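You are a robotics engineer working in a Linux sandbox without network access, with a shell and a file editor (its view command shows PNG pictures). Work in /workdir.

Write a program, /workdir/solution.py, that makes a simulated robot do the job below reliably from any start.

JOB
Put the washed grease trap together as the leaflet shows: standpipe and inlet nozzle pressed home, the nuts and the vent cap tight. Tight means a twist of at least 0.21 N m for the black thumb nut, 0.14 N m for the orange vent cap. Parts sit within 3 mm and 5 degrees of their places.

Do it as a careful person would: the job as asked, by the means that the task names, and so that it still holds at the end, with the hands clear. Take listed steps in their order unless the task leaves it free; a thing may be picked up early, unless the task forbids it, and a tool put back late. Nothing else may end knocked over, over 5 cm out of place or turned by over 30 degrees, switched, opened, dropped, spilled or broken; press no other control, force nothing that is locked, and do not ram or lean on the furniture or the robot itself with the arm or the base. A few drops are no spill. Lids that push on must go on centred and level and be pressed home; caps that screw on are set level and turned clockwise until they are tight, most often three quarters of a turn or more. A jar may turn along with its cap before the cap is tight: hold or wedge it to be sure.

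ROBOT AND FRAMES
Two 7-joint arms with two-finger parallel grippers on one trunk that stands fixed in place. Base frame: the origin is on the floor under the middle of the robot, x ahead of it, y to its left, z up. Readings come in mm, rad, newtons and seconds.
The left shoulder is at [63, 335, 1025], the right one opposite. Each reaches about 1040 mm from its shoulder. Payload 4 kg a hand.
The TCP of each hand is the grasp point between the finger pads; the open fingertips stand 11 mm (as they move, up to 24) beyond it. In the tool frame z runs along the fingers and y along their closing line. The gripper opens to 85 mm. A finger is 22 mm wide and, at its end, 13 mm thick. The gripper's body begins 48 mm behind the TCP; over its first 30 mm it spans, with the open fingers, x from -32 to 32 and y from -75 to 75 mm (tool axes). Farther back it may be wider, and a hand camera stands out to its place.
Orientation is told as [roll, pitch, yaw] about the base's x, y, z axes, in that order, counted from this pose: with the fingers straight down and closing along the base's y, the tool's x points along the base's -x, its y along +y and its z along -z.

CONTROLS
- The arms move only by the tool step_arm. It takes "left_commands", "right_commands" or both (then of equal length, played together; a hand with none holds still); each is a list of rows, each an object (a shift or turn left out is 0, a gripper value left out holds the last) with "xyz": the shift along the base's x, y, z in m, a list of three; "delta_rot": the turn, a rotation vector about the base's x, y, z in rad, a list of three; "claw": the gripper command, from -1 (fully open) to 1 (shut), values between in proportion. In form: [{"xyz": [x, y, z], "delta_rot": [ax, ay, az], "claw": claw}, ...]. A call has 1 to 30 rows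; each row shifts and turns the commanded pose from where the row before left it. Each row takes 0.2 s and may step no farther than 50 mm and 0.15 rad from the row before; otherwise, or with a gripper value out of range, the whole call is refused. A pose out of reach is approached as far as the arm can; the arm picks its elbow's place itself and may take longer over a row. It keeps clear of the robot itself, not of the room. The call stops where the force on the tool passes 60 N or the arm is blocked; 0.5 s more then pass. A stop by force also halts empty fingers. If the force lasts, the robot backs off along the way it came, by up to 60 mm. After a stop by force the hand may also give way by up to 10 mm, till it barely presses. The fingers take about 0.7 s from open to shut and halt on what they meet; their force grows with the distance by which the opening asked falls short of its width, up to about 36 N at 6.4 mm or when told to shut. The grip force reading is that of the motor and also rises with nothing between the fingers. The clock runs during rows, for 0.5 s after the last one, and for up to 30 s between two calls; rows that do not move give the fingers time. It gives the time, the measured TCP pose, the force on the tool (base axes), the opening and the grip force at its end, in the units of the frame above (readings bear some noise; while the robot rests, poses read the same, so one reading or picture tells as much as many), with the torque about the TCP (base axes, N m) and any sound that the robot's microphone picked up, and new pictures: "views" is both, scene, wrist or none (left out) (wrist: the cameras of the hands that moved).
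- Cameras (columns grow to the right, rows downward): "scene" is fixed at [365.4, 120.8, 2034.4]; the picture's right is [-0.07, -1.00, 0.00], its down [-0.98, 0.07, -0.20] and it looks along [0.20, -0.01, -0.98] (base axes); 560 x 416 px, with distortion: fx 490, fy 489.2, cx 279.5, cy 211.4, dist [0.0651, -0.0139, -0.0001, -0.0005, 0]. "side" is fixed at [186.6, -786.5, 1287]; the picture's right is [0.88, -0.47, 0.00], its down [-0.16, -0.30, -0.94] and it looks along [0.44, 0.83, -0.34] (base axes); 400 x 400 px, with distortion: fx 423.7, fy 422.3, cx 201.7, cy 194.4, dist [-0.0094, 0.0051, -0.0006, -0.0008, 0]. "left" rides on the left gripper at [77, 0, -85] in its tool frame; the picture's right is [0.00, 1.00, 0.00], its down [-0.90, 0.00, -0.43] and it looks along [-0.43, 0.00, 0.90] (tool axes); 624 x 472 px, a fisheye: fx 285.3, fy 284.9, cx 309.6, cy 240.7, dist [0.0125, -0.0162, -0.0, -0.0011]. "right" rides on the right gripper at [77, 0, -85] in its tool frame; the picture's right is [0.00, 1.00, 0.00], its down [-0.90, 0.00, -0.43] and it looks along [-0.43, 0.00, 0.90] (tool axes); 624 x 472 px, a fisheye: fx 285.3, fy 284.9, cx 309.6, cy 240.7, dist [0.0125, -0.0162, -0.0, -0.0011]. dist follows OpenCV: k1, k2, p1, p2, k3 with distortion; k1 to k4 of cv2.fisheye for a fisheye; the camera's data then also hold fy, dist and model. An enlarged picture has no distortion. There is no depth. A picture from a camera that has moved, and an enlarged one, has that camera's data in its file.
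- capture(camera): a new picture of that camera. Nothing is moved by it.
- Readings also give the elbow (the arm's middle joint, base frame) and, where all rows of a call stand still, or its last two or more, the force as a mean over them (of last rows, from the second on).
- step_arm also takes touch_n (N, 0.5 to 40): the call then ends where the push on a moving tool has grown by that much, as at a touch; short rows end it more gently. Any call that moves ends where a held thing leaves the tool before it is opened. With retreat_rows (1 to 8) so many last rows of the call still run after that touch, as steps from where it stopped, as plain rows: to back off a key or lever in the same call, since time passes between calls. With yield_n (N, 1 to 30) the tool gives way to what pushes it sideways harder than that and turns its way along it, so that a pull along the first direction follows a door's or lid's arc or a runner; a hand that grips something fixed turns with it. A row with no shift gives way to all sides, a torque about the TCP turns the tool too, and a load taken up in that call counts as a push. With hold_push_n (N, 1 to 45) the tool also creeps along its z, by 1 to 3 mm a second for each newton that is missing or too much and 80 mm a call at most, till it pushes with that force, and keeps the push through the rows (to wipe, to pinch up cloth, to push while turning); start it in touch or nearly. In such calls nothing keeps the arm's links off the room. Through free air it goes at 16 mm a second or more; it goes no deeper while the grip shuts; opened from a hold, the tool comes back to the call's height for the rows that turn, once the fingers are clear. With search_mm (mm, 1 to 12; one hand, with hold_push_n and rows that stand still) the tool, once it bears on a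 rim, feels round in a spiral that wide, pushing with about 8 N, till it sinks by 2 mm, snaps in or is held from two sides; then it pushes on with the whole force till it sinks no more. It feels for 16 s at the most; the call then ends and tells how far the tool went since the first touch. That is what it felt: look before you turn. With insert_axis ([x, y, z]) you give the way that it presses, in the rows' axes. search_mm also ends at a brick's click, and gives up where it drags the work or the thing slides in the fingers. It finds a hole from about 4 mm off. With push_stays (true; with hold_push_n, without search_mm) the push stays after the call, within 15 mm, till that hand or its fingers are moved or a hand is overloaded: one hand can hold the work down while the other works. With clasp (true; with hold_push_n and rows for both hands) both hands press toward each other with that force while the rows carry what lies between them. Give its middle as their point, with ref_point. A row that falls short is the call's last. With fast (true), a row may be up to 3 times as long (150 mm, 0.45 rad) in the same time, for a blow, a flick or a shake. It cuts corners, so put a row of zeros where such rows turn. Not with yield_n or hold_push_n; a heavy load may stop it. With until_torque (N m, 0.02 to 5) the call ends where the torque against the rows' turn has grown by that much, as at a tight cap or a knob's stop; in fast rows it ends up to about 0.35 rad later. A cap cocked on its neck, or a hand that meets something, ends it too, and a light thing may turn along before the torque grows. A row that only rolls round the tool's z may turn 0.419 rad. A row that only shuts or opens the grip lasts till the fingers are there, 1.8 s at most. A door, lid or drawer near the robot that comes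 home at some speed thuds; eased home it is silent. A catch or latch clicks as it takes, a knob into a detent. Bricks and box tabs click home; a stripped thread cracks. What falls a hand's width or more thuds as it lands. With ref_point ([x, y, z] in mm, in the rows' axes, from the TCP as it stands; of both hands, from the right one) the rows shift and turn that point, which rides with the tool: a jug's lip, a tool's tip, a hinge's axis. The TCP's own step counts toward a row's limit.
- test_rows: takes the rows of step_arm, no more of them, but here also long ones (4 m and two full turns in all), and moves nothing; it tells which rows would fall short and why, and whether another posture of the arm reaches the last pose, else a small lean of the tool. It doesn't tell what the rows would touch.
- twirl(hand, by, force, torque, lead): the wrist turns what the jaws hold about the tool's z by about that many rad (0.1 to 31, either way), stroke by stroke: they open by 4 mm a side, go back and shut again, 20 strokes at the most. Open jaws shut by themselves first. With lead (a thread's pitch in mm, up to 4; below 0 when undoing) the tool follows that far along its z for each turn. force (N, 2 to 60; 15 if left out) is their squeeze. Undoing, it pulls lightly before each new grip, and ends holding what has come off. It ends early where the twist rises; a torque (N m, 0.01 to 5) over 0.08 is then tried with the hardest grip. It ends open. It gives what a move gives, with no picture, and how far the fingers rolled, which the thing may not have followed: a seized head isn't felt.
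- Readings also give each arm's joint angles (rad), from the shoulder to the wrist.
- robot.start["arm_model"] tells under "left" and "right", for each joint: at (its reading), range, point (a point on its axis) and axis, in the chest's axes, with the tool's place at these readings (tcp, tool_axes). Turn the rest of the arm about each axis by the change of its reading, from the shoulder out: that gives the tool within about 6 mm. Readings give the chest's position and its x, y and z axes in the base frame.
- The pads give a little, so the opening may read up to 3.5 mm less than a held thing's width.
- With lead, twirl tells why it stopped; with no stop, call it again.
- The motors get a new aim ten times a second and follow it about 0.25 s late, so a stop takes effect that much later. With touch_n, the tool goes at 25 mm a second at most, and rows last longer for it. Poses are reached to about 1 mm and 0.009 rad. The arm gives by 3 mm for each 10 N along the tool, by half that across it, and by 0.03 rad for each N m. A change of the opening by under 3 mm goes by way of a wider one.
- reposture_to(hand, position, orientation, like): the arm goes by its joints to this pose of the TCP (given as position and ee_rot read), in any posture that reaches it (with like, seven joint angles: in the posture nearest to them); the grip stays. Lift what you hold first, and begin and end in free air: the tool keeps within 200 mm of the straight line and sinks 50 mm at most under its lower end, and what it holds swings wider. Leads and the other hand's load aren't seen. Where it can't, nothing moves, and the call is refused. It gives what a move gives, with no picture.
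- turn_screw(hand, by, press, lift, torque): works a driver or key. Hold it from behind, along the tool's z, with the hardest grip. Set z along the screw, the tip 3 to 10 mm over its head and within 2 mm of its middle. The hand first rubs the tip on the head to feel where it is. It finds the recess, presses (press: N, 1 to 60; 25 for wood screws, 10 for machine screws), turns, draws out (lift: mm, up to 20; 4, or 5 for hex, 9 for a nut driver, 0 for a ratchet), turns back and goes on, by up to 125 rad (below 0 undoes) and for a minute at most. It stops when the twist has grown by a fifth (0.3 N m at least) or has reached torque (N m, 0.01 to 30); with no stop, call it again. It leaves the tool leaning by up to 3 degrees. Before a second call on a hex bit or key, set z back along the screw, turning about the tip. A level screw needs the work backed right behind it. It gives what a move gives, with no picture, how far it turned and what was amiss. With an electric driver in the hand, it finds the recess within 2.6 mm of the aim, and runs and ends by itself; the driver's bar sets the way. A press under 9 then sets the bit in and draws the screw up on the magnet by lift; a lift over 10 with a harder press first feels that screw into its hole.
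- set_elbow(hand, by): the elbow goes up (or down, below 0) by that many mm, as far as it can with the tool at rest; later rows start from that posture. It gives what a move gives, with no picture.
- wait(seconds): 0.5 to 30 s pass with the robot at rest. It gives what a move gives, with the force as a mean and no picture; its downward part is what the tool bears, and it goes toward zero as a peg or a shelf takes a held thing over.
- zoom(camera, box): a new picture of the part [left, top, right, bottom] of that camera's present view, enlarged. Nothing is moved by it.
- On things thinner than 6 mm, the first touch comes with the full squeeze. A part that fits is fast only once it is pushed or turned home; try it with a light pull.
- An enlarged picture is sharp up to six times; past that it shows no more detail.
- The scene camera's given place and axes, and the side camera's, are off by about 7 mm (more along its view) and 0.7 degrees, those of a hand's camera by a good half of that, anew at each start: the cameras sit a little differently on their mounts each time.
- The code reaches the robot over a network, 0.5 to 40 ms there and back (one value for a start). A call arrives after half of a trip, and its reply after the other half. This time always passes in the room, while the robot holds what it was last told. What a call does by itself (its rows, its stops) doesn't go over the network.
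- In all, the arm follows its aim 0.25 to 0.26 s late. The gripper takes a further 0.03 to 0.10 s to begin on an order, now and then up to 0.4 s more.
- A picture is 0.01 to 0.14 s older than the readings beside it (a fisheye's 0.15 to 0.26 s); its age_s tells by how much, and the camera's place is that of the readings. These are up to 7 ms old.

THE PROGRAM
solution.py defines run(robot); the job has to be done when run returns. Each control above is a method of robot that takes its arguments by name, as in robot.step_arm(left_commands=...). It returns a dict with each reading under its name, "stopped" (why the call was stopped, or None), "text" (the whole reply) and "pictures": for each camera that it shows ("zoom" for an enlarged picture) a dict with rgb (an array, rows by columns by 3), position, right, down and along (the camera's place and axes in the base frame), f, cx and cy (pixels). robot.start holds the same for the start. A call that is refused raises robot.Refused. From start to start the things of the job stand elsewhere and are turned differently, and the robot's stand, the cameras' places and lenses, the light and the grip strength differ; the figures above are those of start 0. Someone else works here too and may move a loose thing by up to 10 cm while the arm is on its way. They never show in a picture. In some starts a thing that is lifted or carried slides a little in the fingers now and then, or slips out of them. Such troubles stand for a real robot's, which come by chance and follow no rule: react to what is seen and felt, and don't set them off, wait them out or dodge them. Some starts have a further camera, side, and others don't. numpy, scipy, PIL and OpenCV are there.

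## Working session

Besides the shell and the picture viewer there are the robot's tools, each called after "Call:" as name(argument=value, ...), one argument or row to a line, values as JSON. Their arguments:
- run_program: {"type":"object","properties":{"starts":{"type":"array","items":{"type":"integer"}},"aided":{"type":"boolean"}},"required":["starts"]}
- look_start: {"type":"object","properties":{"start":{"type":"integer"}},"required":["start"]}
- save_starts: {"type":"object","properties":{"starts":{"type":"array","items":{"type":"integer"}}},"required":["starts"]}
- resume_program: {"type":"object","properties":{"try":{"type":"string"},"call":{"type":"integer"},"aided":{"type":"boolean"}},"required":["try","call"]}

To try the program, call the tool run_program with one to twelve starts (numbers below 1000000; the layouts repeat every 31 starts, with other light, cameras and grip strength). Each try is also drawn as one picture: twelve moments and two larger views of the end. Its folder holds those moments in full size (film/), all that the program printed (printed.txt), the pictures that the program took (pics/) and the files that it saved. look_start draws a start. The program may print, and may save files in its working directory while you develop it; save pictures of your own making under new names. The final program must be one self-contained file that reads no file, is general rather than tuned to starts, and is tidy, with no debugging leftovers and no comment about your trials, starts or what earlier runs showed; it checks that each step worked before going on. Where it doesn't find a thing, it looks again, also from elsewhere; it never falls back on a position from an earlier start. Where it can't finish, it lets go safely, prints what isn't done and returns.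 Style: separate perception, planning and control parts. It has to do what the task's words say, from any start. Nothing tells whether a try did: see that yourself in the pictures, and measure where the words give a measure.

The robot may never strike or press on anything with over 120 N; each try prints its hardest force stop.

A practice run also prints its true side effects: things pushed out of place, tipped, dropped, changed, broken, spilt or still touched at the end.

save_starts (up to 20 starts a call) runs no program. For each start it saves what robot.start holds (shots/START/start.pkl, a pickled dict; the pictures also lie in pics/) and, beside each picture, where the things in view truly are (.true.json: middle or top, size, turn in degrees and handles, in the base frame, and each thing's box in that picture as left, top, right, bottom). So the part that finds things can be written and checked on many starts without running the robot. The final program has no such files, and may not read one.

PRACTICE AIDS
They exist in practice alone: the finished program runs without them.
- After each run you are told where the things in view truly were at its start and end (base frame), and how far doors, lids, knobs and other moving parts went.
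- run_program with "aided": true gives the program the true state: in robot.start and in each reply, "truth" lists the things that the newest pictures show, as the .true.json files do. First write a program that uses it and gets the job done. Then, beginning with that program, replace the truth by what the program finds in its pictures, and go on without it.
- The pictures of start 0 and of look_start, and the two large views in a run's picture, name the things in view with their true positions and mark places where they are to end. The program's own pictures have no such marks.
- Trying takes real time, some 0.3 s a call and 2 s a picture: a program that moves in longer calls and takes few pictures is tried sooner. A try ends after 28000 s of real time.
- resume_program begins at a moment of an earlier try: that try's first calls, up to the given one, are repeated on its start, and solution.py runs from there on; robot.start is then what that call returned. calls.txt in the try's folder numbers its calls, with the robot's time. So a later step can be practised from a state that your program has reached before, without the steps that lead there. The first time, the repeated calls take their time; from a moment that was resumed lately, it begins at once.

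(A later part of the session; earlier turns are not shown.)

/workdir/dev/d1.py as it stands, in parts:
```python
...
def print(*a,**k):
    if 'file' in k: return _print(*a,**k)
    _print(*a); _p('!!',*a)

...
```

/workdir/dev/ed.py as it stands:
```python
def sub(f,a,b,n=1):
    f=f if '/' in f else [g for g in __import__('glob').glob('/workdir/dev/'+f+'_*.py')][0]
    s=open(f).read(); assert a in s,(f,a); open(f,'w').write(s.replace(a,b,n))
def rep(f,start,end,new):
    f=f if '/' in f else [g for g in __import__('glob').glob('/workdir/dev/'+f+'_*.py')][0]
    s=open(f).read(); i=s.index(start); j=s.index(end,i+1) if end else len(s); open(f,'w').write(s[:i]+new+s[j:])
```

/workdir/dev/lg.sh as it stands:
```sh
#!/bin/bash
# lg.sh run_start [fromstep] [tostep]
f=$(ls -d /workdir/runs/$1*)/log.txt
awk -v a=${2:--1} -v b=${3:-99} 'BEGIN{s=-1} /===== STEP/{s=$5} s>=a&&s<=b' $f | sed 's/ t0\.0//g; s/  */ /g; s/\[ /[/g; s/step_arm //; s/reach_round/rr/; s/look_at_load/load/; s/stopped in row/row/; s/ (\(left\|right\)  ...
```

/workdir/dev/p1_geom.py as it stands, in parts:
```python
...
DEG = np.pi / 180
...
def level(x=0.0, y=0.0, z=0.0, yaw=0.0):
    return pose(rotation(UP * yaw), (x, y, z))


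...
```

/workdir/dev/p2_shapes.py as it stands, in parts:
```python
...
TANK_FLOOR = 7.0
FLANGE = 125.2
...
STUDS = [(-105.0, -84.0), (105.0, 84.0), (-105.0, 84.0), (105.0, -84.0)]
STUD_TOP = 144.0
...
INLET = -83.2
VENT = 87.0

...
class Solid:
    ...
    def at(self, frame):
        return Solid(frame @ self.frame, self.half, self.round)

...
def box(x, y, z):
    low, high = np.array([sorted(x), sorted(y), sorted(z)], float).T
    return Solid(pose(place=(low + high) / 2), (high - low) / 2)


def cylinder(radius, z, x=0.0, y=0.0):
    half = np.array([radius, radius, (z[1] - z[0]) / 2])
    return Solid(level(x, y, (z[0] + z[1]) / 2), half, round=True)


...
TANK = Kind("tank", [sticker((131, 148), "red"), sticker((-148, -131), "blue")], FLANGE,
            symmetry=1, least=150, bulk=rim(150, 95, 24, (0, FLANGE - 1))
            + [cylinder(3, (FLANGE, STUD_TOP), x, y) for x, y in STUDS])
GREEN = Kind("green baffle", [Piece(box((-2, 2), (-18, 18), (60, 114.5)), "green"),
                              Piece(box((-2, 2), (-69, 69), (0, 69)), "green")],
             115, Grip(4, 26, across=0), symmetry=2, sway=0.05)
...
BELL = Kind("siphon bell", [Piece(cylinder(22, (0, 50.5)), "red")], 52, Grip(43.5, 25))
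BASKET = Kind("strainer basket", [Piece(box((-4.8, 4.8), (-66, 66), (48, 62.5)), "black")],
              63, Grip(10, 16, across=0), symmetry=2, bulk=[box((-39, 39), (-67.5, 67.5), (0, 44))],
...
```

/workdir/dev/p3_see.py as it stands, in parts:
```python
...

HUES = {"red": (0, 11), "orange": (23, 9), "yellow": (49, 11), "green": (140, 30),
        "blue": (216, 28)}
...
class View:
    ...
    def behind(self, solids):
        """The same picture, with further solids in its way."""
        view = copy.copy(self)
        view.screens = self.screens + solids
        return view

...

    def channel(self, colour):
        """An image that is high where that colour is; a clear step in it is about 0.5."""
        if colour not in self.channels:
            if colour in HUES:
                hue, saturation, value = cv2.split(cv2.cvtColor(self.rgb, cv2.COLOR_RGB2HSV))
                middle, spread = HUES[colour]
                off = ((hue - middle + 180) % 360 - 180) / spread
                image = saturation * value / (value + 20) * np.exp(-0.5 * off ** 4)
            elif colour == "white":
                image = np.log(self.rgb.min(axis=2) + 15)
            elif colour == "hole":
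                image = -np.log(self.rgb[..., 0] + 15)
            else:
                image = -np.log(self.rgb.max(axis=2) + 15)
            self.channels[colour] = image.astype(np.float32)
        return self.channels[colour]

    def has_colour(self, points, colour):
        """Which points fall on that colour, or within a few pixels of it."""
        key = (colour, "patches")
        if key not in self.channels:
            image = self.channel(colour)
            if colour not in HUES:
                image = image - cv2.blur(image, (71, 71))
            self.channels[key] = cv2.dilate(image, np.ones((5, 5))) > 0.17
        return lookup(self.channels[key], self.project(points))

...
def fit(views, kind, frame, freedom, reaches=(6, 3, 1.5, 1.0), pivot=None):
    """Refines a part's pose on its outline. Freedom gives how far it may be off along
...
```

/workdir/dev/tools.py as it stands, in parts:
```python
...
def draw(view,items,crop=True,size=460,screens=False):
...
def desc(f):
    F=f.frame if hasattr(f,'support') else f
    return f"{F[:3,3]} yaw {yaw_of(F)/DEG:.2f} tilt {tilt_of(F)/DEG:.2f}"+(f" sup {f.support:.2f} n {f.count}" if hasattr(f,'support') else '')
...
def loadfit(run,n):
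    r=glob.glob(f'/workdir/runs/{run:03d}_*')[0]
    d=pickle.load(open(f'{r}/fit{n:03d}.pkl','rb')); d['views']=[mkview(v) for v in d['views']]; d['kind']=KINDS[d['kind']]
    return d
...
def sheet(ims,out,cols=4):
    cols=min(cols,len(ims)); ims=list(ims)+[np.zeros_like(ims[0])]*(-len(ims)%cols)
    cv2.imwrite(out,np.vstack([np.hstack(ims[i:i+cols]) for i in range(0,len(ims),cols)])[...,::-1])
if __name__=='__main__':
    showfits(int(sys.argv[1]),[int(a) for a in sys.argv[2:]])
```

```bash
cd /workdir; dev/lg.sh 021_start1 9 13 | grep -v " rr "; dev/lg.sh 021_start3 1 1 | grep "check\|gap"
```

```text
1120/1497 c699 ===== STEP 9 thumb nut at call 699
1120/1499 c699 PLAN thumb nut (567.3,476.7,843.7) y0.0 -> (689.0,115.4,969.8) y-92.9 left head 60 lean 10 cant 0 end -18 m33
1140/1510 c712 picked w 29.7 f 34.3
1155/1522 c719 fit122 load thumb nut (690.3,115.5,1015.9) y-77.5 t1.0 s0.85 n78 d[1. -0.1 1.6] | err [1.2 0.6 1.4] t1
1157/1526 c723 fit123 track_base lid (599.5,15.9,963.5) y-93.4 s0.90 n224 d[-0.2 1.1 -0.8] | err [0.5 0.9 -1. ] y-0.4 t0
1161/1530 c728 fit124 load thumb nut (689.6,115.1,990.9) y-78.0 t0.4 s0.84 n76 d[-0.1 -0.2 0.3] | err [0.5 0.1 1.4] t1
1170/1537 c738 # ['touch_n'] row 7: touch
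1170/1537 c738 lower gap 2.3 xy [0. -0.2] F [0.7, -0.6, 0.4]
1172/1539 c740 STROKE left lean 5 61..-99
1338/1762 c805 # ['until_torque'] row 12: the torque grew by the amount asked
1347/1774 c809 # ['until_torque'] row 13: the torque grew by the amount asked
1353/1781 c813 # ['until_torque'] row 9: the torque grew by the amount asked
1359/1787 c820 fit128 check thumb nut (689.0,115.9,969.5) y0.0 s0.81 n124 d[-0.2 0.1 0.5] | err [0. -0.1 -0. ] t0
1359/1787 c820 ===== STEP 10 thumb nut at call 820
1359/1788 c820 PLAN thumb nut (616.1,605.6,839.7) y0.0 -> (509.4,-84.0,969.0) y-93.4 left head 30 lean 10 cant 0 end -48 m35
1374/1799 c831 picked w 30.1 f 34.1
1390/1814 c838 fit132 load thumb nut (508.3,-83.9,1011.6) y-77.8 t0.9 s0.86 n103 d[0.5 0.1 -0.2] | err [0.2 0.2 0.1] t0
1392/1818 c842 fit133 track_base lid (600.1,16.8,963.2) y-93.4 s0.91 n186 d[0.7 0.9 -0.3] | err [1.1 1.8 -1.3] y-0.4 t0
1395/1823 c847 fit134 load thumb nut (508.2,-82.3,989.7) y-77.7 t0.9 s0.89 n103 d[-0.2 -0. -0.2] | err [0.3 -0.3 0.2] t1
1399/1827 c850 # ['touch_n'] row 7: touch
1399/1827 c850 lower gap 1.4 xy [-1.4 -0.9] F [-1.0, -0.2, -0.2]
1401/1829 c852 STROKE left lean 0 67..-153
1513/1965 c901 # ['until_torque', 'fast'] row 10: the torque grew by the amount asked
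1524/1981 c905 # ['until_torque'] row 11: the torque grew by the amount asked
1531/1990 c909 # ['until_torque'] row 9: the torque grew by the amount asked
1536/1995 c916 fit138 check thumb nut (508.8,-83.8,970.4) y0.0 s0.85 n124 d[0.6 -0.4 1.7] | err [0.8 0.2 0.9] t0
1536/1995 c916 ===== STEP 11 vent cap at call 916
1536/1996 c916 PLAN vent cap (550.4,587.9,839.2) y0.0 -> (594.9,-70.1,970.7) y-93.4 left head 30 lean 10 cant 0 end -33 m35
1553/2007 c927 picked w 29.4 f 34.0
1568/2020 c934 fit142 load vent cap (595.2,-71.4,1013.3) y-62.9 t1.7 s0.89 n64 d[-0.1 0.1 0.5] | err [0.4 -0.5 -0.2] t0
1570/2023 c938 fit143 track_base lid (602.9,16.6,963.1) y-90.6 s0.83 n41 d[2.7 -0.2 -0.1] | err [3.9 1.6 -1.4] y2.4 t0
1574/2028 c943 fit144 load vent cap (595.2,-70.4,989.1) y-62.9 t3.3 s0.90 n62 d[-0.7 0.9 -0.8] | err [-0.3 0.3 -1.4] t2
1577/2031 c946 # ['touch_n'] row 6: touch
1577/2031 c946 lower gap 5.0 xy [-1.1 -1.5] F [-2.3, -1.7, -0.5]
1595/2059 c947 # ['hold_push_n', 'search_mm', 'insert_axis'] the left tool went since the first touch: [-0.1, 0.2, -0.4]
1596/2061 c948 # ['touch_n'] row 2: touch
1596/2061 c948 lower gap 0.5 xy [-0.6 -2.6] F [-1.5, 0.1, -1.3]
1598/2063 c950 STROKE right lean 0 136..-84
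1663/2127 c980 # ['until_torque', 'fast'] row 10: the torque grew by the amount asked
1671/2134 c984 # ['until_torque'] row 8: the torque grew by the amount asked
1674/2138 c988 # ['until_torque'] row 3: the torque grew by the amount asked
1681/2143 c995 fit148 check vent cap (592.1,-76.0,967.0) y0.0 s0.84 n100 d[-2.6 -3.2 -3.7] | err [-1.9 -3. -5.5] t0
1690/2149 c1001 fit149 track_base lid (599.5,14.8,964.1) y-93.1 s0.81 n293 d[-0.6 -2. 1. ] | err [0.5 -0.2 -0.4] y-0.1 t0
1690/2149 c1001 !! the vent cap is 7 mm from its place; trying again
1690/2151 c1001 PLAN vent cap (592.1,-76.0,967.0) y0.0 -> (594.7,-72.1,971.6) y-93.1 right head 30 lean 10 cant 0 end 27 m26
1705/2162 c1013 picked w 29.9 f 34.1
1707/2166 c1015 # [] row 2: the held thing left the tool
1707/2166 c1015 !! the vent cap slipped out of the fingers; looking again
1708/2167 c1016 # [] row 1: the held thing left the tool
367/492 c219 lower gap -3.0 xy [0.4 0.6] F [1.4, 0.3, -0.8]
376/508 c221 lower gap -0.5 xy [0.8 -0.3] F [0.0, -0.6, 0.8]
383/518 c230 fit20 check yellow baffle (611.9,67.3,846.5) y87.6 t0.4 s0.95 n297 d[-4.5 -0.1 -0. ] | err [-3.1 -0.1 -1. ] y-0.4 t1
436/588 c272 lower gap -1.9 xy [-0.1 -0.8] F [0.3, 0.3, -0.8]
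445/606 c274 lower gap -0.4 xy [0.3 0.3] F [-1.6, 1.5, 4.3]
452/615 c283 fit28 check yellow baffle (610.5,67.4,846.7) y87.8 t0.6 s0.96 n424 d[-5.5 -0.4 0.1] | err [-4.4 -0. -0.8] y-0.2 t1
507/684 c324 lower gap -3.7 xy [-0.7 0.3] F [-0.8, 0.5, 0.2]
517/697 c326 lower gap -0.0 xy [-0.8 0.9] F [0.7, -0.2, 0.6]
523/705 c335 fit36 check yellow baffle (609.8,68.3,846.8) y87.5 t0.6 s0.95 n355 d[-5. -0.2 -0.2] | err [-5.2 0.7 0.3] y0.5 t0
582/778 c381 lower gap -3.1 xy [0.3 0.1] F [0.4, -0.7, -0.5]
592/793 c383 lower gap -0.1 xy [0.1 0.2] F [-0.1, -0.6, 0.5]
598/802 c392 fit45 check yellow baffle (610.4,67.8,846.5) y87.7 t0.4 s0.97 n429 d[-5.3 0. -0.5] | err [-4.5 0.2 -1. ] y-0.3 t1
651/876 c432 lower gap -3.5 xy [0.3 0.1] F [0.9, 0.8, 0.3]
661/890 c434 lower gap 0.1 xy [0.3 0.8] F [0.1, 0.2, 0.6]
668/900 c443 fit53 check yellow baffle (610.0,68.3,846.9) y87.6 t0.7 s0.95 n353 d[-6.1 0.1 -0.2] | err [-6. 0.7 0.4] y-0.4 t0
```

```bash
cd /workdir; python3 - <<'EOF'
import sys; sys.path[:0]=['dev']
from ed import *
sub('/workdir/dev/tools.py',"r=glob.glob(f'/workdir/runs/{run:03d}_*')[0]","r=glob.glob(f'/workdir/runs/{run}*')[0]")
rep('/workdir/dev/tools.py',"if __name__",None,'''if __name__=='__main__':
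    ims=[]; run=None
    for a in sys.argv[1:]:
        if '_' in a: run=a; continue
        d=loadfit(run,int(a))
        for v in d['views']:
            o=draw(v,[(d['kind'],d['frame'])],True,400); cv2.putText(o,f"{a} {d['who']}",(4,14),0,.5,(255,255,0),1); ims.append(o)
    sheet(ims,'/workdir/v/f.png',4)
''')
EOF
python3 dev/tools.py 021_start3 28 021_start1 148 143 50 77 90
```

```text
(no output)
```

View /workdir/v/f.png

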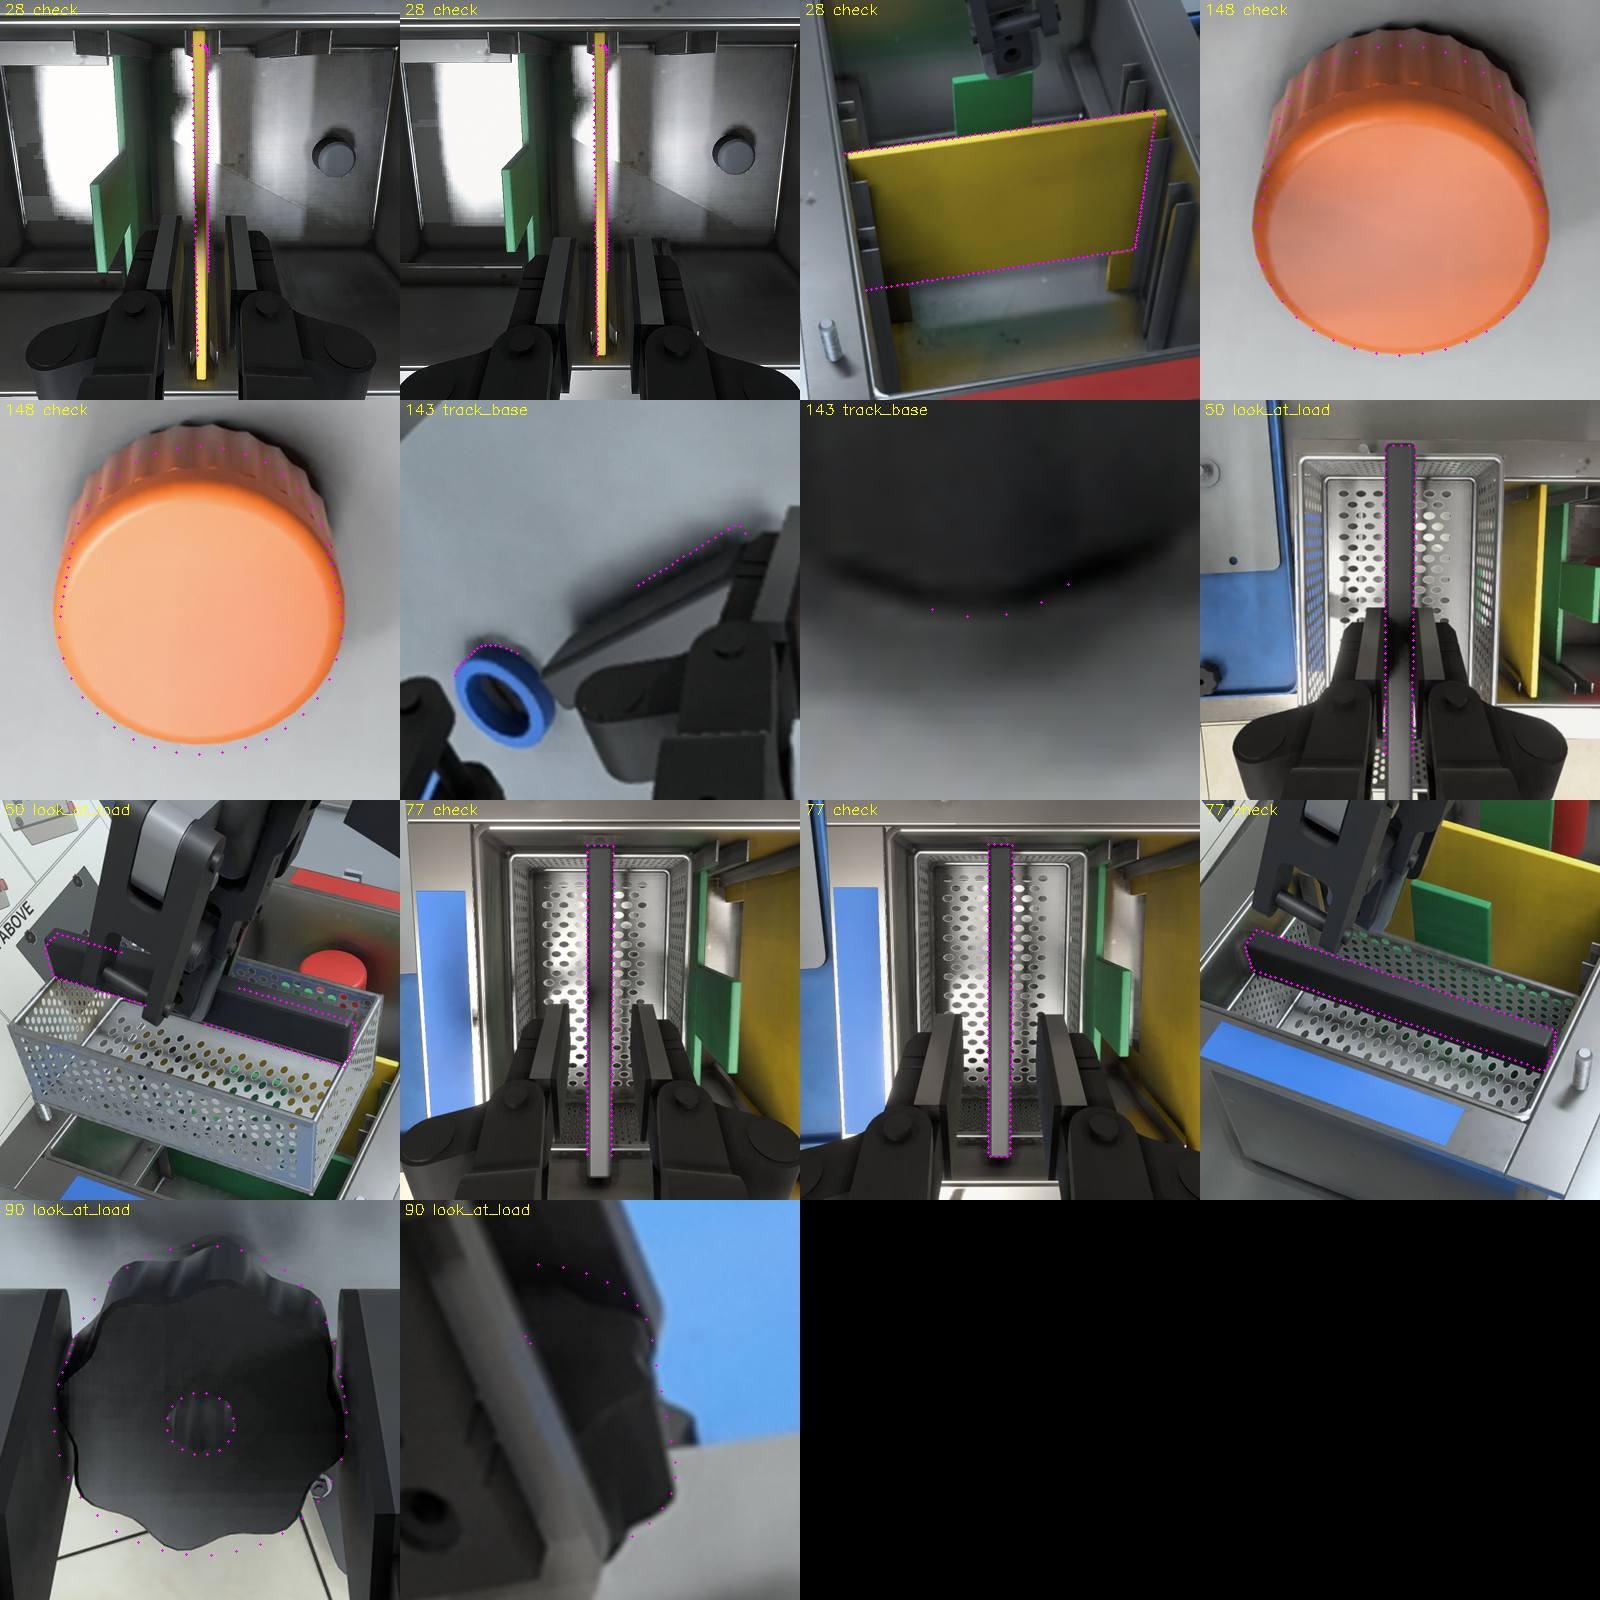

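```bash
cd /workdir; dev/lg.sh 021_start1 11 13 | tail -9; tail -14 runs/021_start1/calls.txt; ls runs/021_start1/film runs/021_start1/pics | tail -22 | tr '\n' ' '
```

```text
1690/2149 c1001 !! the vent cap is 7 mm from its place; trying again
1690/2151 c1001 PLAN vent cap (592.1,-76.0,967.0) y0.0 -> (594.7,-72.1,971.6) y-93.1 right head 30 lean 10 cant 0 end 27 m26
1697/2155 c1005 fit150 rr vent cap (593.5,-73.2,969.3) y0.0 s0.78 n50 d[1.5 2.8 2.3] | err [-0.5 -0.2 -3.2] t0
1701/2158 c1009 fit151 rr vent cap (594.1,-72.9,970.7) y0.0 s0.79 n100 d[0.5 0.3 1.4] | err [0.1 0.1 -1.8] t0
1701/2158 c1009 fit152 rr vent cap (593.5,-73.3,970.1) y0.0 s0.86 n50 d[-0.5 -0.3 -0.6] | err [-0.5 -0.3 -2.4] t0
1705/2162 c1013 picked w 29.9 f 34.1
1707/2166 c1015 # [] row 2: the held thing left the tool
1707/2166 c1015 !! the vent cap slipped out of the fingers; looking again
1708/2167 c1016 # [] row 1: the held thing left the tool
1003 1695.8 s step_arm
1004 1696.8 s wait
1005 1696.8 s zoom
1006 1697.9 s step_arm
1007 1699.7 s step_arm
1008 1700.7 s wait
1009 1700.8 s zoom
1010 1701.7 s step_arm
1011 1702.4 s step_arm
1012 1703.6 s step_arm
1013 1704.7 s step_arm
1014 1705.8 s step_arm
1015 1707.3 s step_arm
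1016 1708.0 s step_arm
904_zoom.json 904_zoom.png 914_zoom.json 914_zoom.png 918_zoom.json 918_zoom.png 972_zoom.json 972_zoom.png 975_zoom.json 975_zoom.png 979_zoom.json 979_zoom.png 983_zoom.json 983_zoom.png 989_zoom.json 989_zoom.png 993_zoom.json 993_zoom.png 995_left.json 995_left.png 997_zoom.json 997_zoom.png 
```

View /workdir/runs/021_start1/film.png

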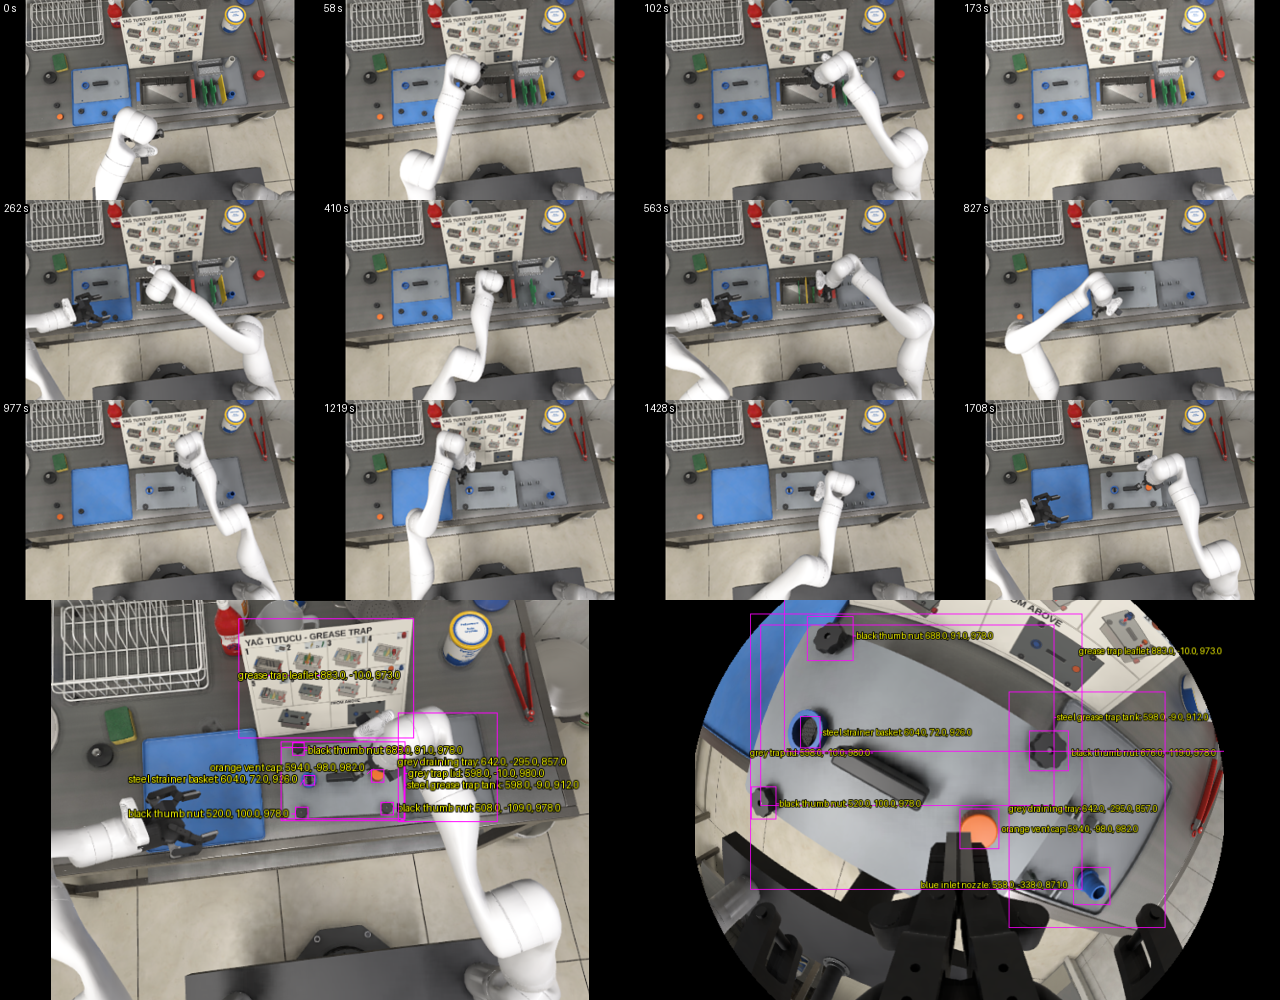

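```bash
cd /workdir/dev; python3 - <<'EOF'
from ed import *
sub('p2','''            + [cylinder(3, (FLANGE, STUD_TOP), x, y) for x, y in STUDS])''','''            + [cylinder(3, (FLANGE, STUD_TOP), x, y) for x, y in STUDS]
            + [box((x - 7, x + 7), (59 * side, 71 * side), (TANK_FLOOR, 112))
               for x in SLOTS for side in (-1, 1)])''')
sub('p2','(48, 62.5)), "black")','(44, 62.5)), "black")')
sub('p2','VENT = 87.0','VENT = 88.0')
sub('p3','''    def channel(self, colour):
        """An image that is high where that colour is; a clear step in it is about 0.5."""
        if colour not in self.channels:''','''    def channel(self, colour, latitude=1.6):
        """An image that is high where that colour is; a clear step in it is about 0.5."""
        if (colour, latitude) not in self.channels:''')
sub('p3',"off = ((hue - middle + 180) % 360 - 180) / spread","off = ((hue - middle + 180) % 360 - 180) / (spread * latitude)")
sub('p3','''            self.channels[colour] = image.astype(np.float32)
        return self.channels[colour]''','''            self.channels[colour, latitude] = image.astype(np.float32)
        return self.channels[colour, latitude]''')
sub('p3','''            image = self.channel(colour)
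            if colour not in HUES:''','''            image = self.channel(colour, 1.0)
            if colour not in HUES:''')
sub('p3','"orange": (23, 9)','"orange": (21, 9)')
EOF
cat > t3.py <<'EOF'
from tools import *
for run,ns in (('021_start1',(148,150,151,142,144,50,59,67,77,47,48,43,46)),('021_start3',(20,28,36))):
  for n in ns:
    d=loadfit(run,n); k=d['kind']; vs=d['views']
    if run.endswith('3'):
        tank=level(615.3,71,840,-92*DEG); vs=[v.behind([s.at(tank) for s in TANK.bulk[8:]]) for v in vs]
    r=fit(vs,k,d['start'],d['freedom'],**d['opts'])
    print(n,k.name,d['who'],'old',d['frame'][:3,3],'new',desc(r))
EOF
python3 t3.py
```

```text
148 vent cap check old [592.06 -76.02 966.98] new [594.21 -73.1  971.22] yaw 0.00 tilt 0.00 sup 0.92 n 100
150 vent cap reach_round old [593.54 -73.24 969.32] new [593.25 -73.44 968.71] yaw 0.00 tilt 0.00 sup 0.94 n 50
151 vent cap reach_round old [594.07 -72.93 970.71] new [594.21 -72.83 970.95] yaw 0.00 tilt 0.00 sup 0.92 n 100
142 vent cap look_at_load old [ 595.2   -71.38 1013.28] new [ 595.51  -71.43 1013.34] yaw -62.95 tilt 0.59 sup 0.89 n 63
144 vent cap look_at_load old [595.22 -70.43 989.07] new [596.19 -71.43 989.67] yaw -62.92 tilt 1.60 sup 0.89 n 64
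50 strainer basket look_at_load old [605.3  100.52 996.12] new [ 604.58  100.59 1000.09] yaw -93.33 tilt 0.45 sup 0.88 n 180
59 strainer basket look_at_load old [604.42 101.06 974.5 ] new [602.48 100.91 976.94] yaw -93.24 tilt 1.19 sup 0.84 n 176
67 strainer basket look_at_load old [605.84  99.72 998.05] new [ 602.73   99.72 1003.82] yaw -93.66 tilt 1.54 sup 0.90 n 182
77 strainer basket check old [605.49 100.   894.13] new [605.16 100.01 895.17] yaw -93.58 tilt 0.00 sup 0.76 n 342
47 strainer basket reach_round old [ 732.45 -250.13  843.9 ] new [ 732.53 -250.15  843.62] yaw -0.03 tilt 0.00 sup 1.00 n 128
48 strainer basket reach_round old [ 732.34 -250.04  844.66] new [ 732.38 -250.04  844.6 ] yaw 0.03 tilt 0.00 sup 1.00 n 215
43 siphon bell look_at_load old [ 594.44  -71.91 1002.07] new [ 594.43  -71.9  1002.1 ] yaw 101.52 tilt 1.59 sup 0.84 n 170
46 siphon bell check old [595.63 -72.46 889.64] new [595.61 -72.49 889.58] yaw 101.51 tilt 0.00 sup 0.89 n 246
20 yellow baffle check old [611.91  67.29 846.5 ] new [614.87  67.98 846.49] yaw 87.64 tilt 0.84 sup 0.99 n 285
28 yellow baffle check old [610.53  67.42 846.71] new [615.75  67.04 846.75] yaw 87.64 tilt 0.66 sup 0.96 n 331
36 yellow baffle check old [609.79  68.35 846.84] new [614.41  68.18 846.83] yaw 87.51 tilt 0.64 sup 0.99 n 336
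```

Call:
run_program(
  starts=[0,2,10,15],
  aided=true,
)

```text
start 0: the program crashed; ended at 189 s after 75 calls; force stops 0; side effects: none; picture: runs/022_start0/film.png
truly, at the start (base frame, mm): steel grease trap tank middle [670.0, 80.0, 912.0], turned 83.0 degrees; green baffle middle [632.0, -143.0, 901.0], turned -90.0 degrees; yellow baffle middle [632.0, -233.0, 901.0], turned -90.0 degrees; green baffle middle [632.0, -188.0, 901.0], turned -90.0 degrees; red siphon bell middle [619.0, -279.0, 870.0], turned 112.0 degrees; steel strainer basket middle [760.0, -188.0, 875.0], turned 7.0 degrees; grey trap lid middle [760.0, 415.0, 859.0], turned -90.0 degrees; white standpipe middle [752.0, -325.0, 888.0], turned -90.0 degrees; black thumb nut middle [602.0, 408.0, 852.0], turned 175.0 degrees; black thumb nut middle [577.0, 283.0, 852.0], turned 79.0 degrees; black thumb nut middle [607.0, 619.0, 848.0], turned -52.0 degrees; black thumb nut middle [660.0, 623.0, 848.0], turned -170.0 degrees; blue inlet nozzle middle [624.0, -397.0, 867.0], turned 77.0 degrees; orange vent cap middle [523.0, 512.0, 849.0], turned 178.0 degrees; grey draining tray middle [692.0, -245.0, 857.0], turned -90.0 degrees
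truly, at the end (base frame, mm): steel grease trap tank middle [670.0, 80.0, 912.0], turned 83.0 degrees; green baffle middle [632.0, -143.0, 901.0], turned -90.0 degrees; yellow baffle middle [632.0, -233.0, 901.0], turned -90.0 degrees; green baffle middle [632.0, -188.0, 901.0], turned -90.0 degrees; red siphon bell middle [619.0, -279.0, 870.0], turned 112.0 degrees; steel strainer basket middle [760.0, -188.0, 875.0], turned 7.0 degrees; grey trap lid middle [760.0, 415.0, 859.0], turned -90.0 degrees; white standpipe middle [752.0, -325.0, 888.0], turned -90.0 degrees; black thumb nut middle [602.0, 408.0, 852.0], turned 175.0 degrees; black thumb nut middle [577.0, 283.0, 852.0], turned 79.0 degrees; black thumb nut middle [607.0, 619.0, 848.0], turned -52.0 degrees; black thumb nut middle [660.0, 623.0, 848.0], turned -170.0 degrees; blue inlet nozzle middle [624.0, -397.0, 867.0], turned 77.0 degrees; orange vent cap middle [523.0, 512.0, 849.0], turned 178.0 degrees; grease trap leaflet middle [933.0, 40.0, 973.0], turned -90.0 degrees
Traceback (most recent call last):
  File "solution.py", line 1858, in run
    if LAST==13: return _run(robot)
                        ~~~~^^^^^^^
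  File "solution.py", line 1766, in run
    fitter.find_tank()
    ~~~~~~~~~~~~~~~~^^
  File "solution.py", line 1394, in find_tank
    raise Failure("the tank was not found")
<run_path>.Failure: the tank was not found

start 2: the program crashed; ended at 1729 s after 1061 calls; force stops 0; side effects: none; picture: runs/022_start2/film.png
truly, at the start (base frame, mm): steel grease trap tank middle [667.0, -72.0, 912.0], turned -86.0 degrees; green baffle middle [632.0, -293.0, 901.0], turned -90.0 degrees; yellow baffle middle [632.0, -383.0, 901.0], turned -90.0 degrees; green baffle middle [632.0, -338.0, 901.0], turned -90.0 degrees; red siphon bell middle [661.0, -562.0, 866.0], turned -3.0 degrees; steel strainer basket middle [782.0, -350.0, 875.0], turned 0.0 degrees; grey trap lid middle [760.0, 265.0, 859.0], turned -90.0 degrees; white standpipe middle [912.0, -432.0, 884.0], turned -4.0 degrees; black thumb nut middle [627.0, 124.0, 852.0], turned 106.0 degrees; black thumb nut middle [524.0, 413.0, 848.0], turned -106.0 degrees; black thumb nut middle [592.0, 265.0, 852.0], turned -90.0 degrees; black thumb nut middle [602.0, 381.0, 852.0], turned 90.0 degrees; blue inlet nozzle middle [595.0, -506.0, 871.0], turned 177.0 degrees; orange vent cap middle [652.0, 503.0, 849.0], turned 98.0 degrees; blue draining tray middle [702.0, 265.0, 846.0], turned -90.0 degrees
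truly, at the end (base frame, mm): steel grease trap tank middle [666.0, -71.0, 912.0], turned -86.0 degrees; green baffle middle [663.0, -38.0, 904.0], turned -86.0 degrees; yellow baffle middle [668.0, -75.0, 904.0], turned -86.0 degrees; green baffle middle [671.0, -113.0, 904.0], turned -86.0 degrees; steel strainer basket middle [660.0, 12.0, 926.0], turned 94.0 degrees; grey trap lid middle [667.0, -70.0, 980.0], turned -86.0 degrees; white standpipe middle [673.0, -159.0, 891.0], turned 120.0 degrees; black thumb nut middle [575.0, 27.0, 978.0], turned 143.0 degrees; black thumb nut middle [590.0, -182.0, 978.0], turned -160.0 degrees; black thumb nut middle [758.0, -170.0, 978.0], turned -141.0 degrees; black thumb nut middle [743.0, 39.0, 978.0], turned -50.0 degrees; blue inlet nozzle middle [595.0, -506.0, 871.0], turned 177.0 degrees; orange vent cap middle [652.0, 503.0, 849.0], turned 98.0 degrees; grey draining tray middle [692.0, -395.0, 857.0], turned -90.0 degrees; grease trap leaflet middle [933.0, -110.0, 973.0], turned -90.0 degrees
the thumb nut is not between the fingers; looking again
the thumb nut is not quite in its place; trying again
the thumb nut is not quite in its place; trying again
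the thumb nut is not quite in its place; trying again
the thumb nut is not quite in its place; trying again
no hand can take the vent cap to its place; trying again
no hand can take the vent cap to its place; trying again
no hand can take the vent cap to its place; trying again
no hand can take the vent cap to its place; trying again
Traceback (most recent call last):
  File "solution.py", line 1858, in run
    if LAST==13: return _run(robot)
                        ~~~~^^^^^^^
  File "solution.py", line 1769, in run
    fitter.do(step)
    ~~~~~~~~~^^^^^^
  File "solution.py", line 1850, in _do2
    _dump(self,[s is step for s in STEPS].index(True)); return _do(self,step)
                                                               ~~~^^^^^^^^^^^
  File "solution.py", line 1747, in do
    arm = self.bring(thing, step)
  File "solution.py", line 1662, in bring
    raise Failure(f"no hand can take the {thing.kind.name} to its place")
<run_path>.Failure: no hand can take the vent cap to its place

start 10: the program ran to its end; ended at 1558 s after 939 calls; force stops 0; side effects: none; picture: runs/022_start10/film.png
truly, at the start (base frame, mm): steel grease trap tank middle [394.0, -515.0, 912.0], turned -133.0 degrees; green baffle middle [240.0, -654.0, 901.0], turned -135.0 degrees; yellow baffle middle [176.0, -718.0, 901.0], turned -135.0 degrees; green baffle middle [208.0, -686.0, 901.0], turned -135.0 degrees; red siphon bell middle [96.0, -781.0, 870.0], turned 107.0 degrees; steel strainer basket middle [306.0, -800.0, 875.0], turned -45.0 degrees; grey trap lid middle [725.0, -350.0, 859.0], turned -135.0 degrees; white standpipe middle [407.0, -720.0, 884.0], turned -129.0 degrees; black thumb nut middle [527.0, -293.0, 852.0], turned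 -17.0 degrees; black thumb nut middle [780.0, -74.0, 848.0], turned 133.0 degrees; black thumb nut middle [603.0, -291.0, 852.0], turned -105.0 degrees; black thumb nut middle [656.0, -85.0, 848.0], turned 168.0 degrees; blue inlet nozzle middle [191.0, -885.0, 871.0], turned 40.0 degrees; orange vent cap middle [797.0, -135.0, 849.0], turned 92.0 degrees
truly, at the end (base frame, mm): steel grease trap tank middle [394.0, -515.0, 912.0], turned -133.0 degrees; green baffle middle [417.0, -490.0, 904.0], turned -133.0 degrees; yellow baffle middle [392.0, -517.0, 904.0], turned -133.0 degrees; green baffle middle [366.0, -545.0, 904.0], turned -133.0 degrees; red siphon bell middle [334.0, -580.0, 916.0], turned -118.0 degrees; steel strainer basket middle [452.0, -453.0, 926.0], turned 47.0 degrees; grey trap lid middle [395.0, -515.0, 980.0], turned -133.0 degrees; black thumb nut middle [404.0, -381.0, 978.0], turned -37.0 degrees; black thumb nut middle [261.0, -535.0, 978.0], turned -24.0 degrees; black thumb nut middle [384.0, -649.0, 978.0], turned -178.0 degrees; black thumb nut middle [527.0, -495.0, 978.0], turned 96.0 degrees; blue inlet nozzle middle [451.0, -454.0, 996.0], turned 103.0 degrees; orange vent cap middle [335.0, -579.0, 982.0], turned 37.0 degrees; grey draining tray middle [210.0, -768.0, 857.0], turned -135.0 degrees

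start 15: the program ran to its end; ended at 1551 s after 944 calls; force stops 0; side effects: none; picture: runs/022_start15/film.png
truly, at the start (base frame, mm): steel grease trap tank middle [575.0, -30.0, 912.0], turned -90.0 degrees; green baffle middle [582.0, -243.0, 901.0], turned -90.0 degrees; yellow baffle middle [582.0, -333.0, 901.0], turned -90.0 degrees; green baffle middle [582.0, -288.0, 901.0], turned -90.0 degrees; red siphon bell middle [650.0, -454.0, 870.0], turned -95.0 degrees; steel strainer basket middle [732.0, -300.0, 875.0], turned 0.0 degrees; grey trap lid middle [710.0, 315.0, 859.0], turned -90.0 degrees; white standpipe middle [714.0, -418.0, 888.0], turned 160.0 degrees; black thumb nut middle [553.0, 227.0, 852.0], turned 86.0 degrees; black thumb nut middle [472.0, 355.0, 848.0], turned -142.0 degrees; black thumb nut middle [559.0, 334.0, 852.0], turned 49.0 degrees; black thumb nut middle [571.0, 411.0, 852.0], turned -71.0 degrees; blue inlet nozzle middle [480.0, -414.0, 867.0], turned 72.0 degrees; orange vent cap middle [496.0, 521.0, 849.0], turned 43.0 degrees; blue draining tray middle [652.0, 315.0, 846.0], turned -90.0 degrees; grey draining tray middle [642.0, -345.0, 857.0], turned -90.0 degrees
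truly, at the end (base frame, mm): steel grease trap tank middle [575.0, -30.0, 912.0], turned -90.0 degrees; green baffle middle [575.0, 3.0, 904.0], turned -90.0 degrees; yellow baffle middle [575.0, -34.0, 905.0], turned -90.0 degrees; green baffle middle [575.0, -72.0, 904.0], turned -91.0 degrees; red siphon bell middle [574.0, -118.0, 916.0], turned 10.0 degrees; steel strainer basket middle [576.0, 53.0, 926.0], turned -91.0 degrees; grey trap lid middle [575.0, -29.0, 980.0], turned -90.0 degrees; white standpipe middle [574.0, -118.0, 891.0], turned -110.0 degrees; black thumb nut middle [492.0, 76.0, 978.0], turned 46.0 degrees; black thumb nut middle [659.0, 74.0, 978.0], turned 160.0 degrees; black thumb nut middle [658.0, -136.0, 978.0], turned -23.0 degrees; black thumb nut middle [490.0, -134.0, 978.0], turned -156.0 degrees; blue inlet nozzle middle [575.0, 54.0, 996.0], turned 132.0 degrees; orange vent cap middle [574.0, -117.0, 982.0], turned -48.0 degrees
```

```bash
cd /workdir; cp solution.py /tmp/sol_022.py; awk 'NR%6==0' /tmp/load.txt | cut -c1-110; ls -l --time-style=+%T runs/022*/log.txt runs/022*/state00.pkl| cut -c25-; dev/lg.sh 022_start0; grep -h "TRUTH\|!!" runs/022_start{2,10,15}/log.txt
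```

```text
11:38:19 3.53 python3.13:65.4 python3.13:46.2 python3.13:38.5 kdamond.0:3.8 process_a+:0.0 kthreadd:0.0 
11:44:21 0.29 process_a+:0.0 kthreadd:0.0 pool_work+:0.0 kworker/R+:0.0 kworker/R+:0.0 kworker/R+:0.0 
11:50:22 0.13 process_a+:0.0 kthreadd:0.0 pool_work+:0.0 kworker/R+:0.0 kworker/R+:0.0 kworker/R+:0.0 
11:56:24 0.28 kdamond.0:4.9 top:4.9 process_a+:0.0 kthreadd:0.0 pool_work+:0.0 kworker/R+:0.0 
12:02:25 0.08 process_a+:0.0 kthreadd:0.0 pool_work+:0.0 kworker/R+:0.0 kworker/R+:0.0 kworker/R+:0.0 
12:08:26 0.00 process_a+:0.0 kthreadd:0.0 pool_work+:0.0 kworker/R+:0.0 kworker/R+:0.0 kworker/R+:0.0 
     918 11:37:35 runs/022_start0/log.txt
   23757 12:02:55 runs/022_start10/log.txt
 2959066 11:39:43 runs/022_start10/state00.pkl
   23411 12:03:47 runs/022_start15/log.txt
 2959344 11:39:15 runs/022_start15/state00.pkl
   37788 12:11:01 runs/022_start2/log.txt
 2959201 11:39:20 runs/022_start2/state00.pkl
20/23 c10 search tank: ['(663.9,87.8,842.0) y83.6 s0.97 n186']
37/43 c17 search tank: []
37/47 c17 search tank: ['(682.4,106.9,842.0) y81.7 s0.62 n186']
55/62 c24 search tank: []
55/65 c24 search tank: ['(677.8,81.2,842.0) y82.4 s0.97 n186']
73/80 c31 search tank: []
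73/82 c31 search tank: ['(629.1,-201.7,842.0) y-98.6 s0.50 n186']
88/99 c39 search tank: ['(663.9,87.8,842.0) y83.6 s0.96 n186']
106/114 c46 search tank: []
106/117 c46 search tank: []
106/119 c46 search tank: []
106/122 c46 search tank: []
128/141 c54 search tank: ['(663.9,87.8,842.0) y83.6 s0.97 n186']
146/160 c61 search tank: []
146/170 c61 search tank: ['(683.1,106.9,842.0) y81.4 s0.60 n186']
166/192 c68 search tank: []
166/195 c68 search tank: ['(680.7,82.2,842.0) y82.5 s0.53 n186']
166/203 c68 search tank: ['(665.3,78.6,842.0) y82.2 s0.62 n186']
189/231 c75 search tank: []
436/548 c270    @ TRUTH moved white standpipe [ 634. -293.  923.] -> [ 633. -295.  888.] tilt 0
824/912 c544 !! the thumb nut is not between the fingers; looking again
1380/1491 c830 !! the thumb nut is not quite in its place; trying again
1426/1536 c865 !! the thumb nut is not quite in its place; trying again
1470/1585 c900 !! the thumb nut is not quite in its place; trying again
1513/1656 c934 !! the thumb nut is not quite in its place; trying again
1729/2139 c1061 !! no hand can take the vent cap to its place; trying again
1729/2162 c1061 !! no hand can take the vent cap to its place; trying again
1729/2185 c1061 !! no hand can take the vent cap to its place; trying again
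1729/2208 c1061 !! no hand can take the vent cap to its place; trying again
383/473 c205    @ TRUTH moved yellow baffle [ 392. -518. 1031.] -> [ 392. -518.  904.] tilt 0
1039/1096 c630    @ TRUTH moved blue draining tray [ 684. -309.  846.] -> [ 705. -335.  846.] tilt 0
```

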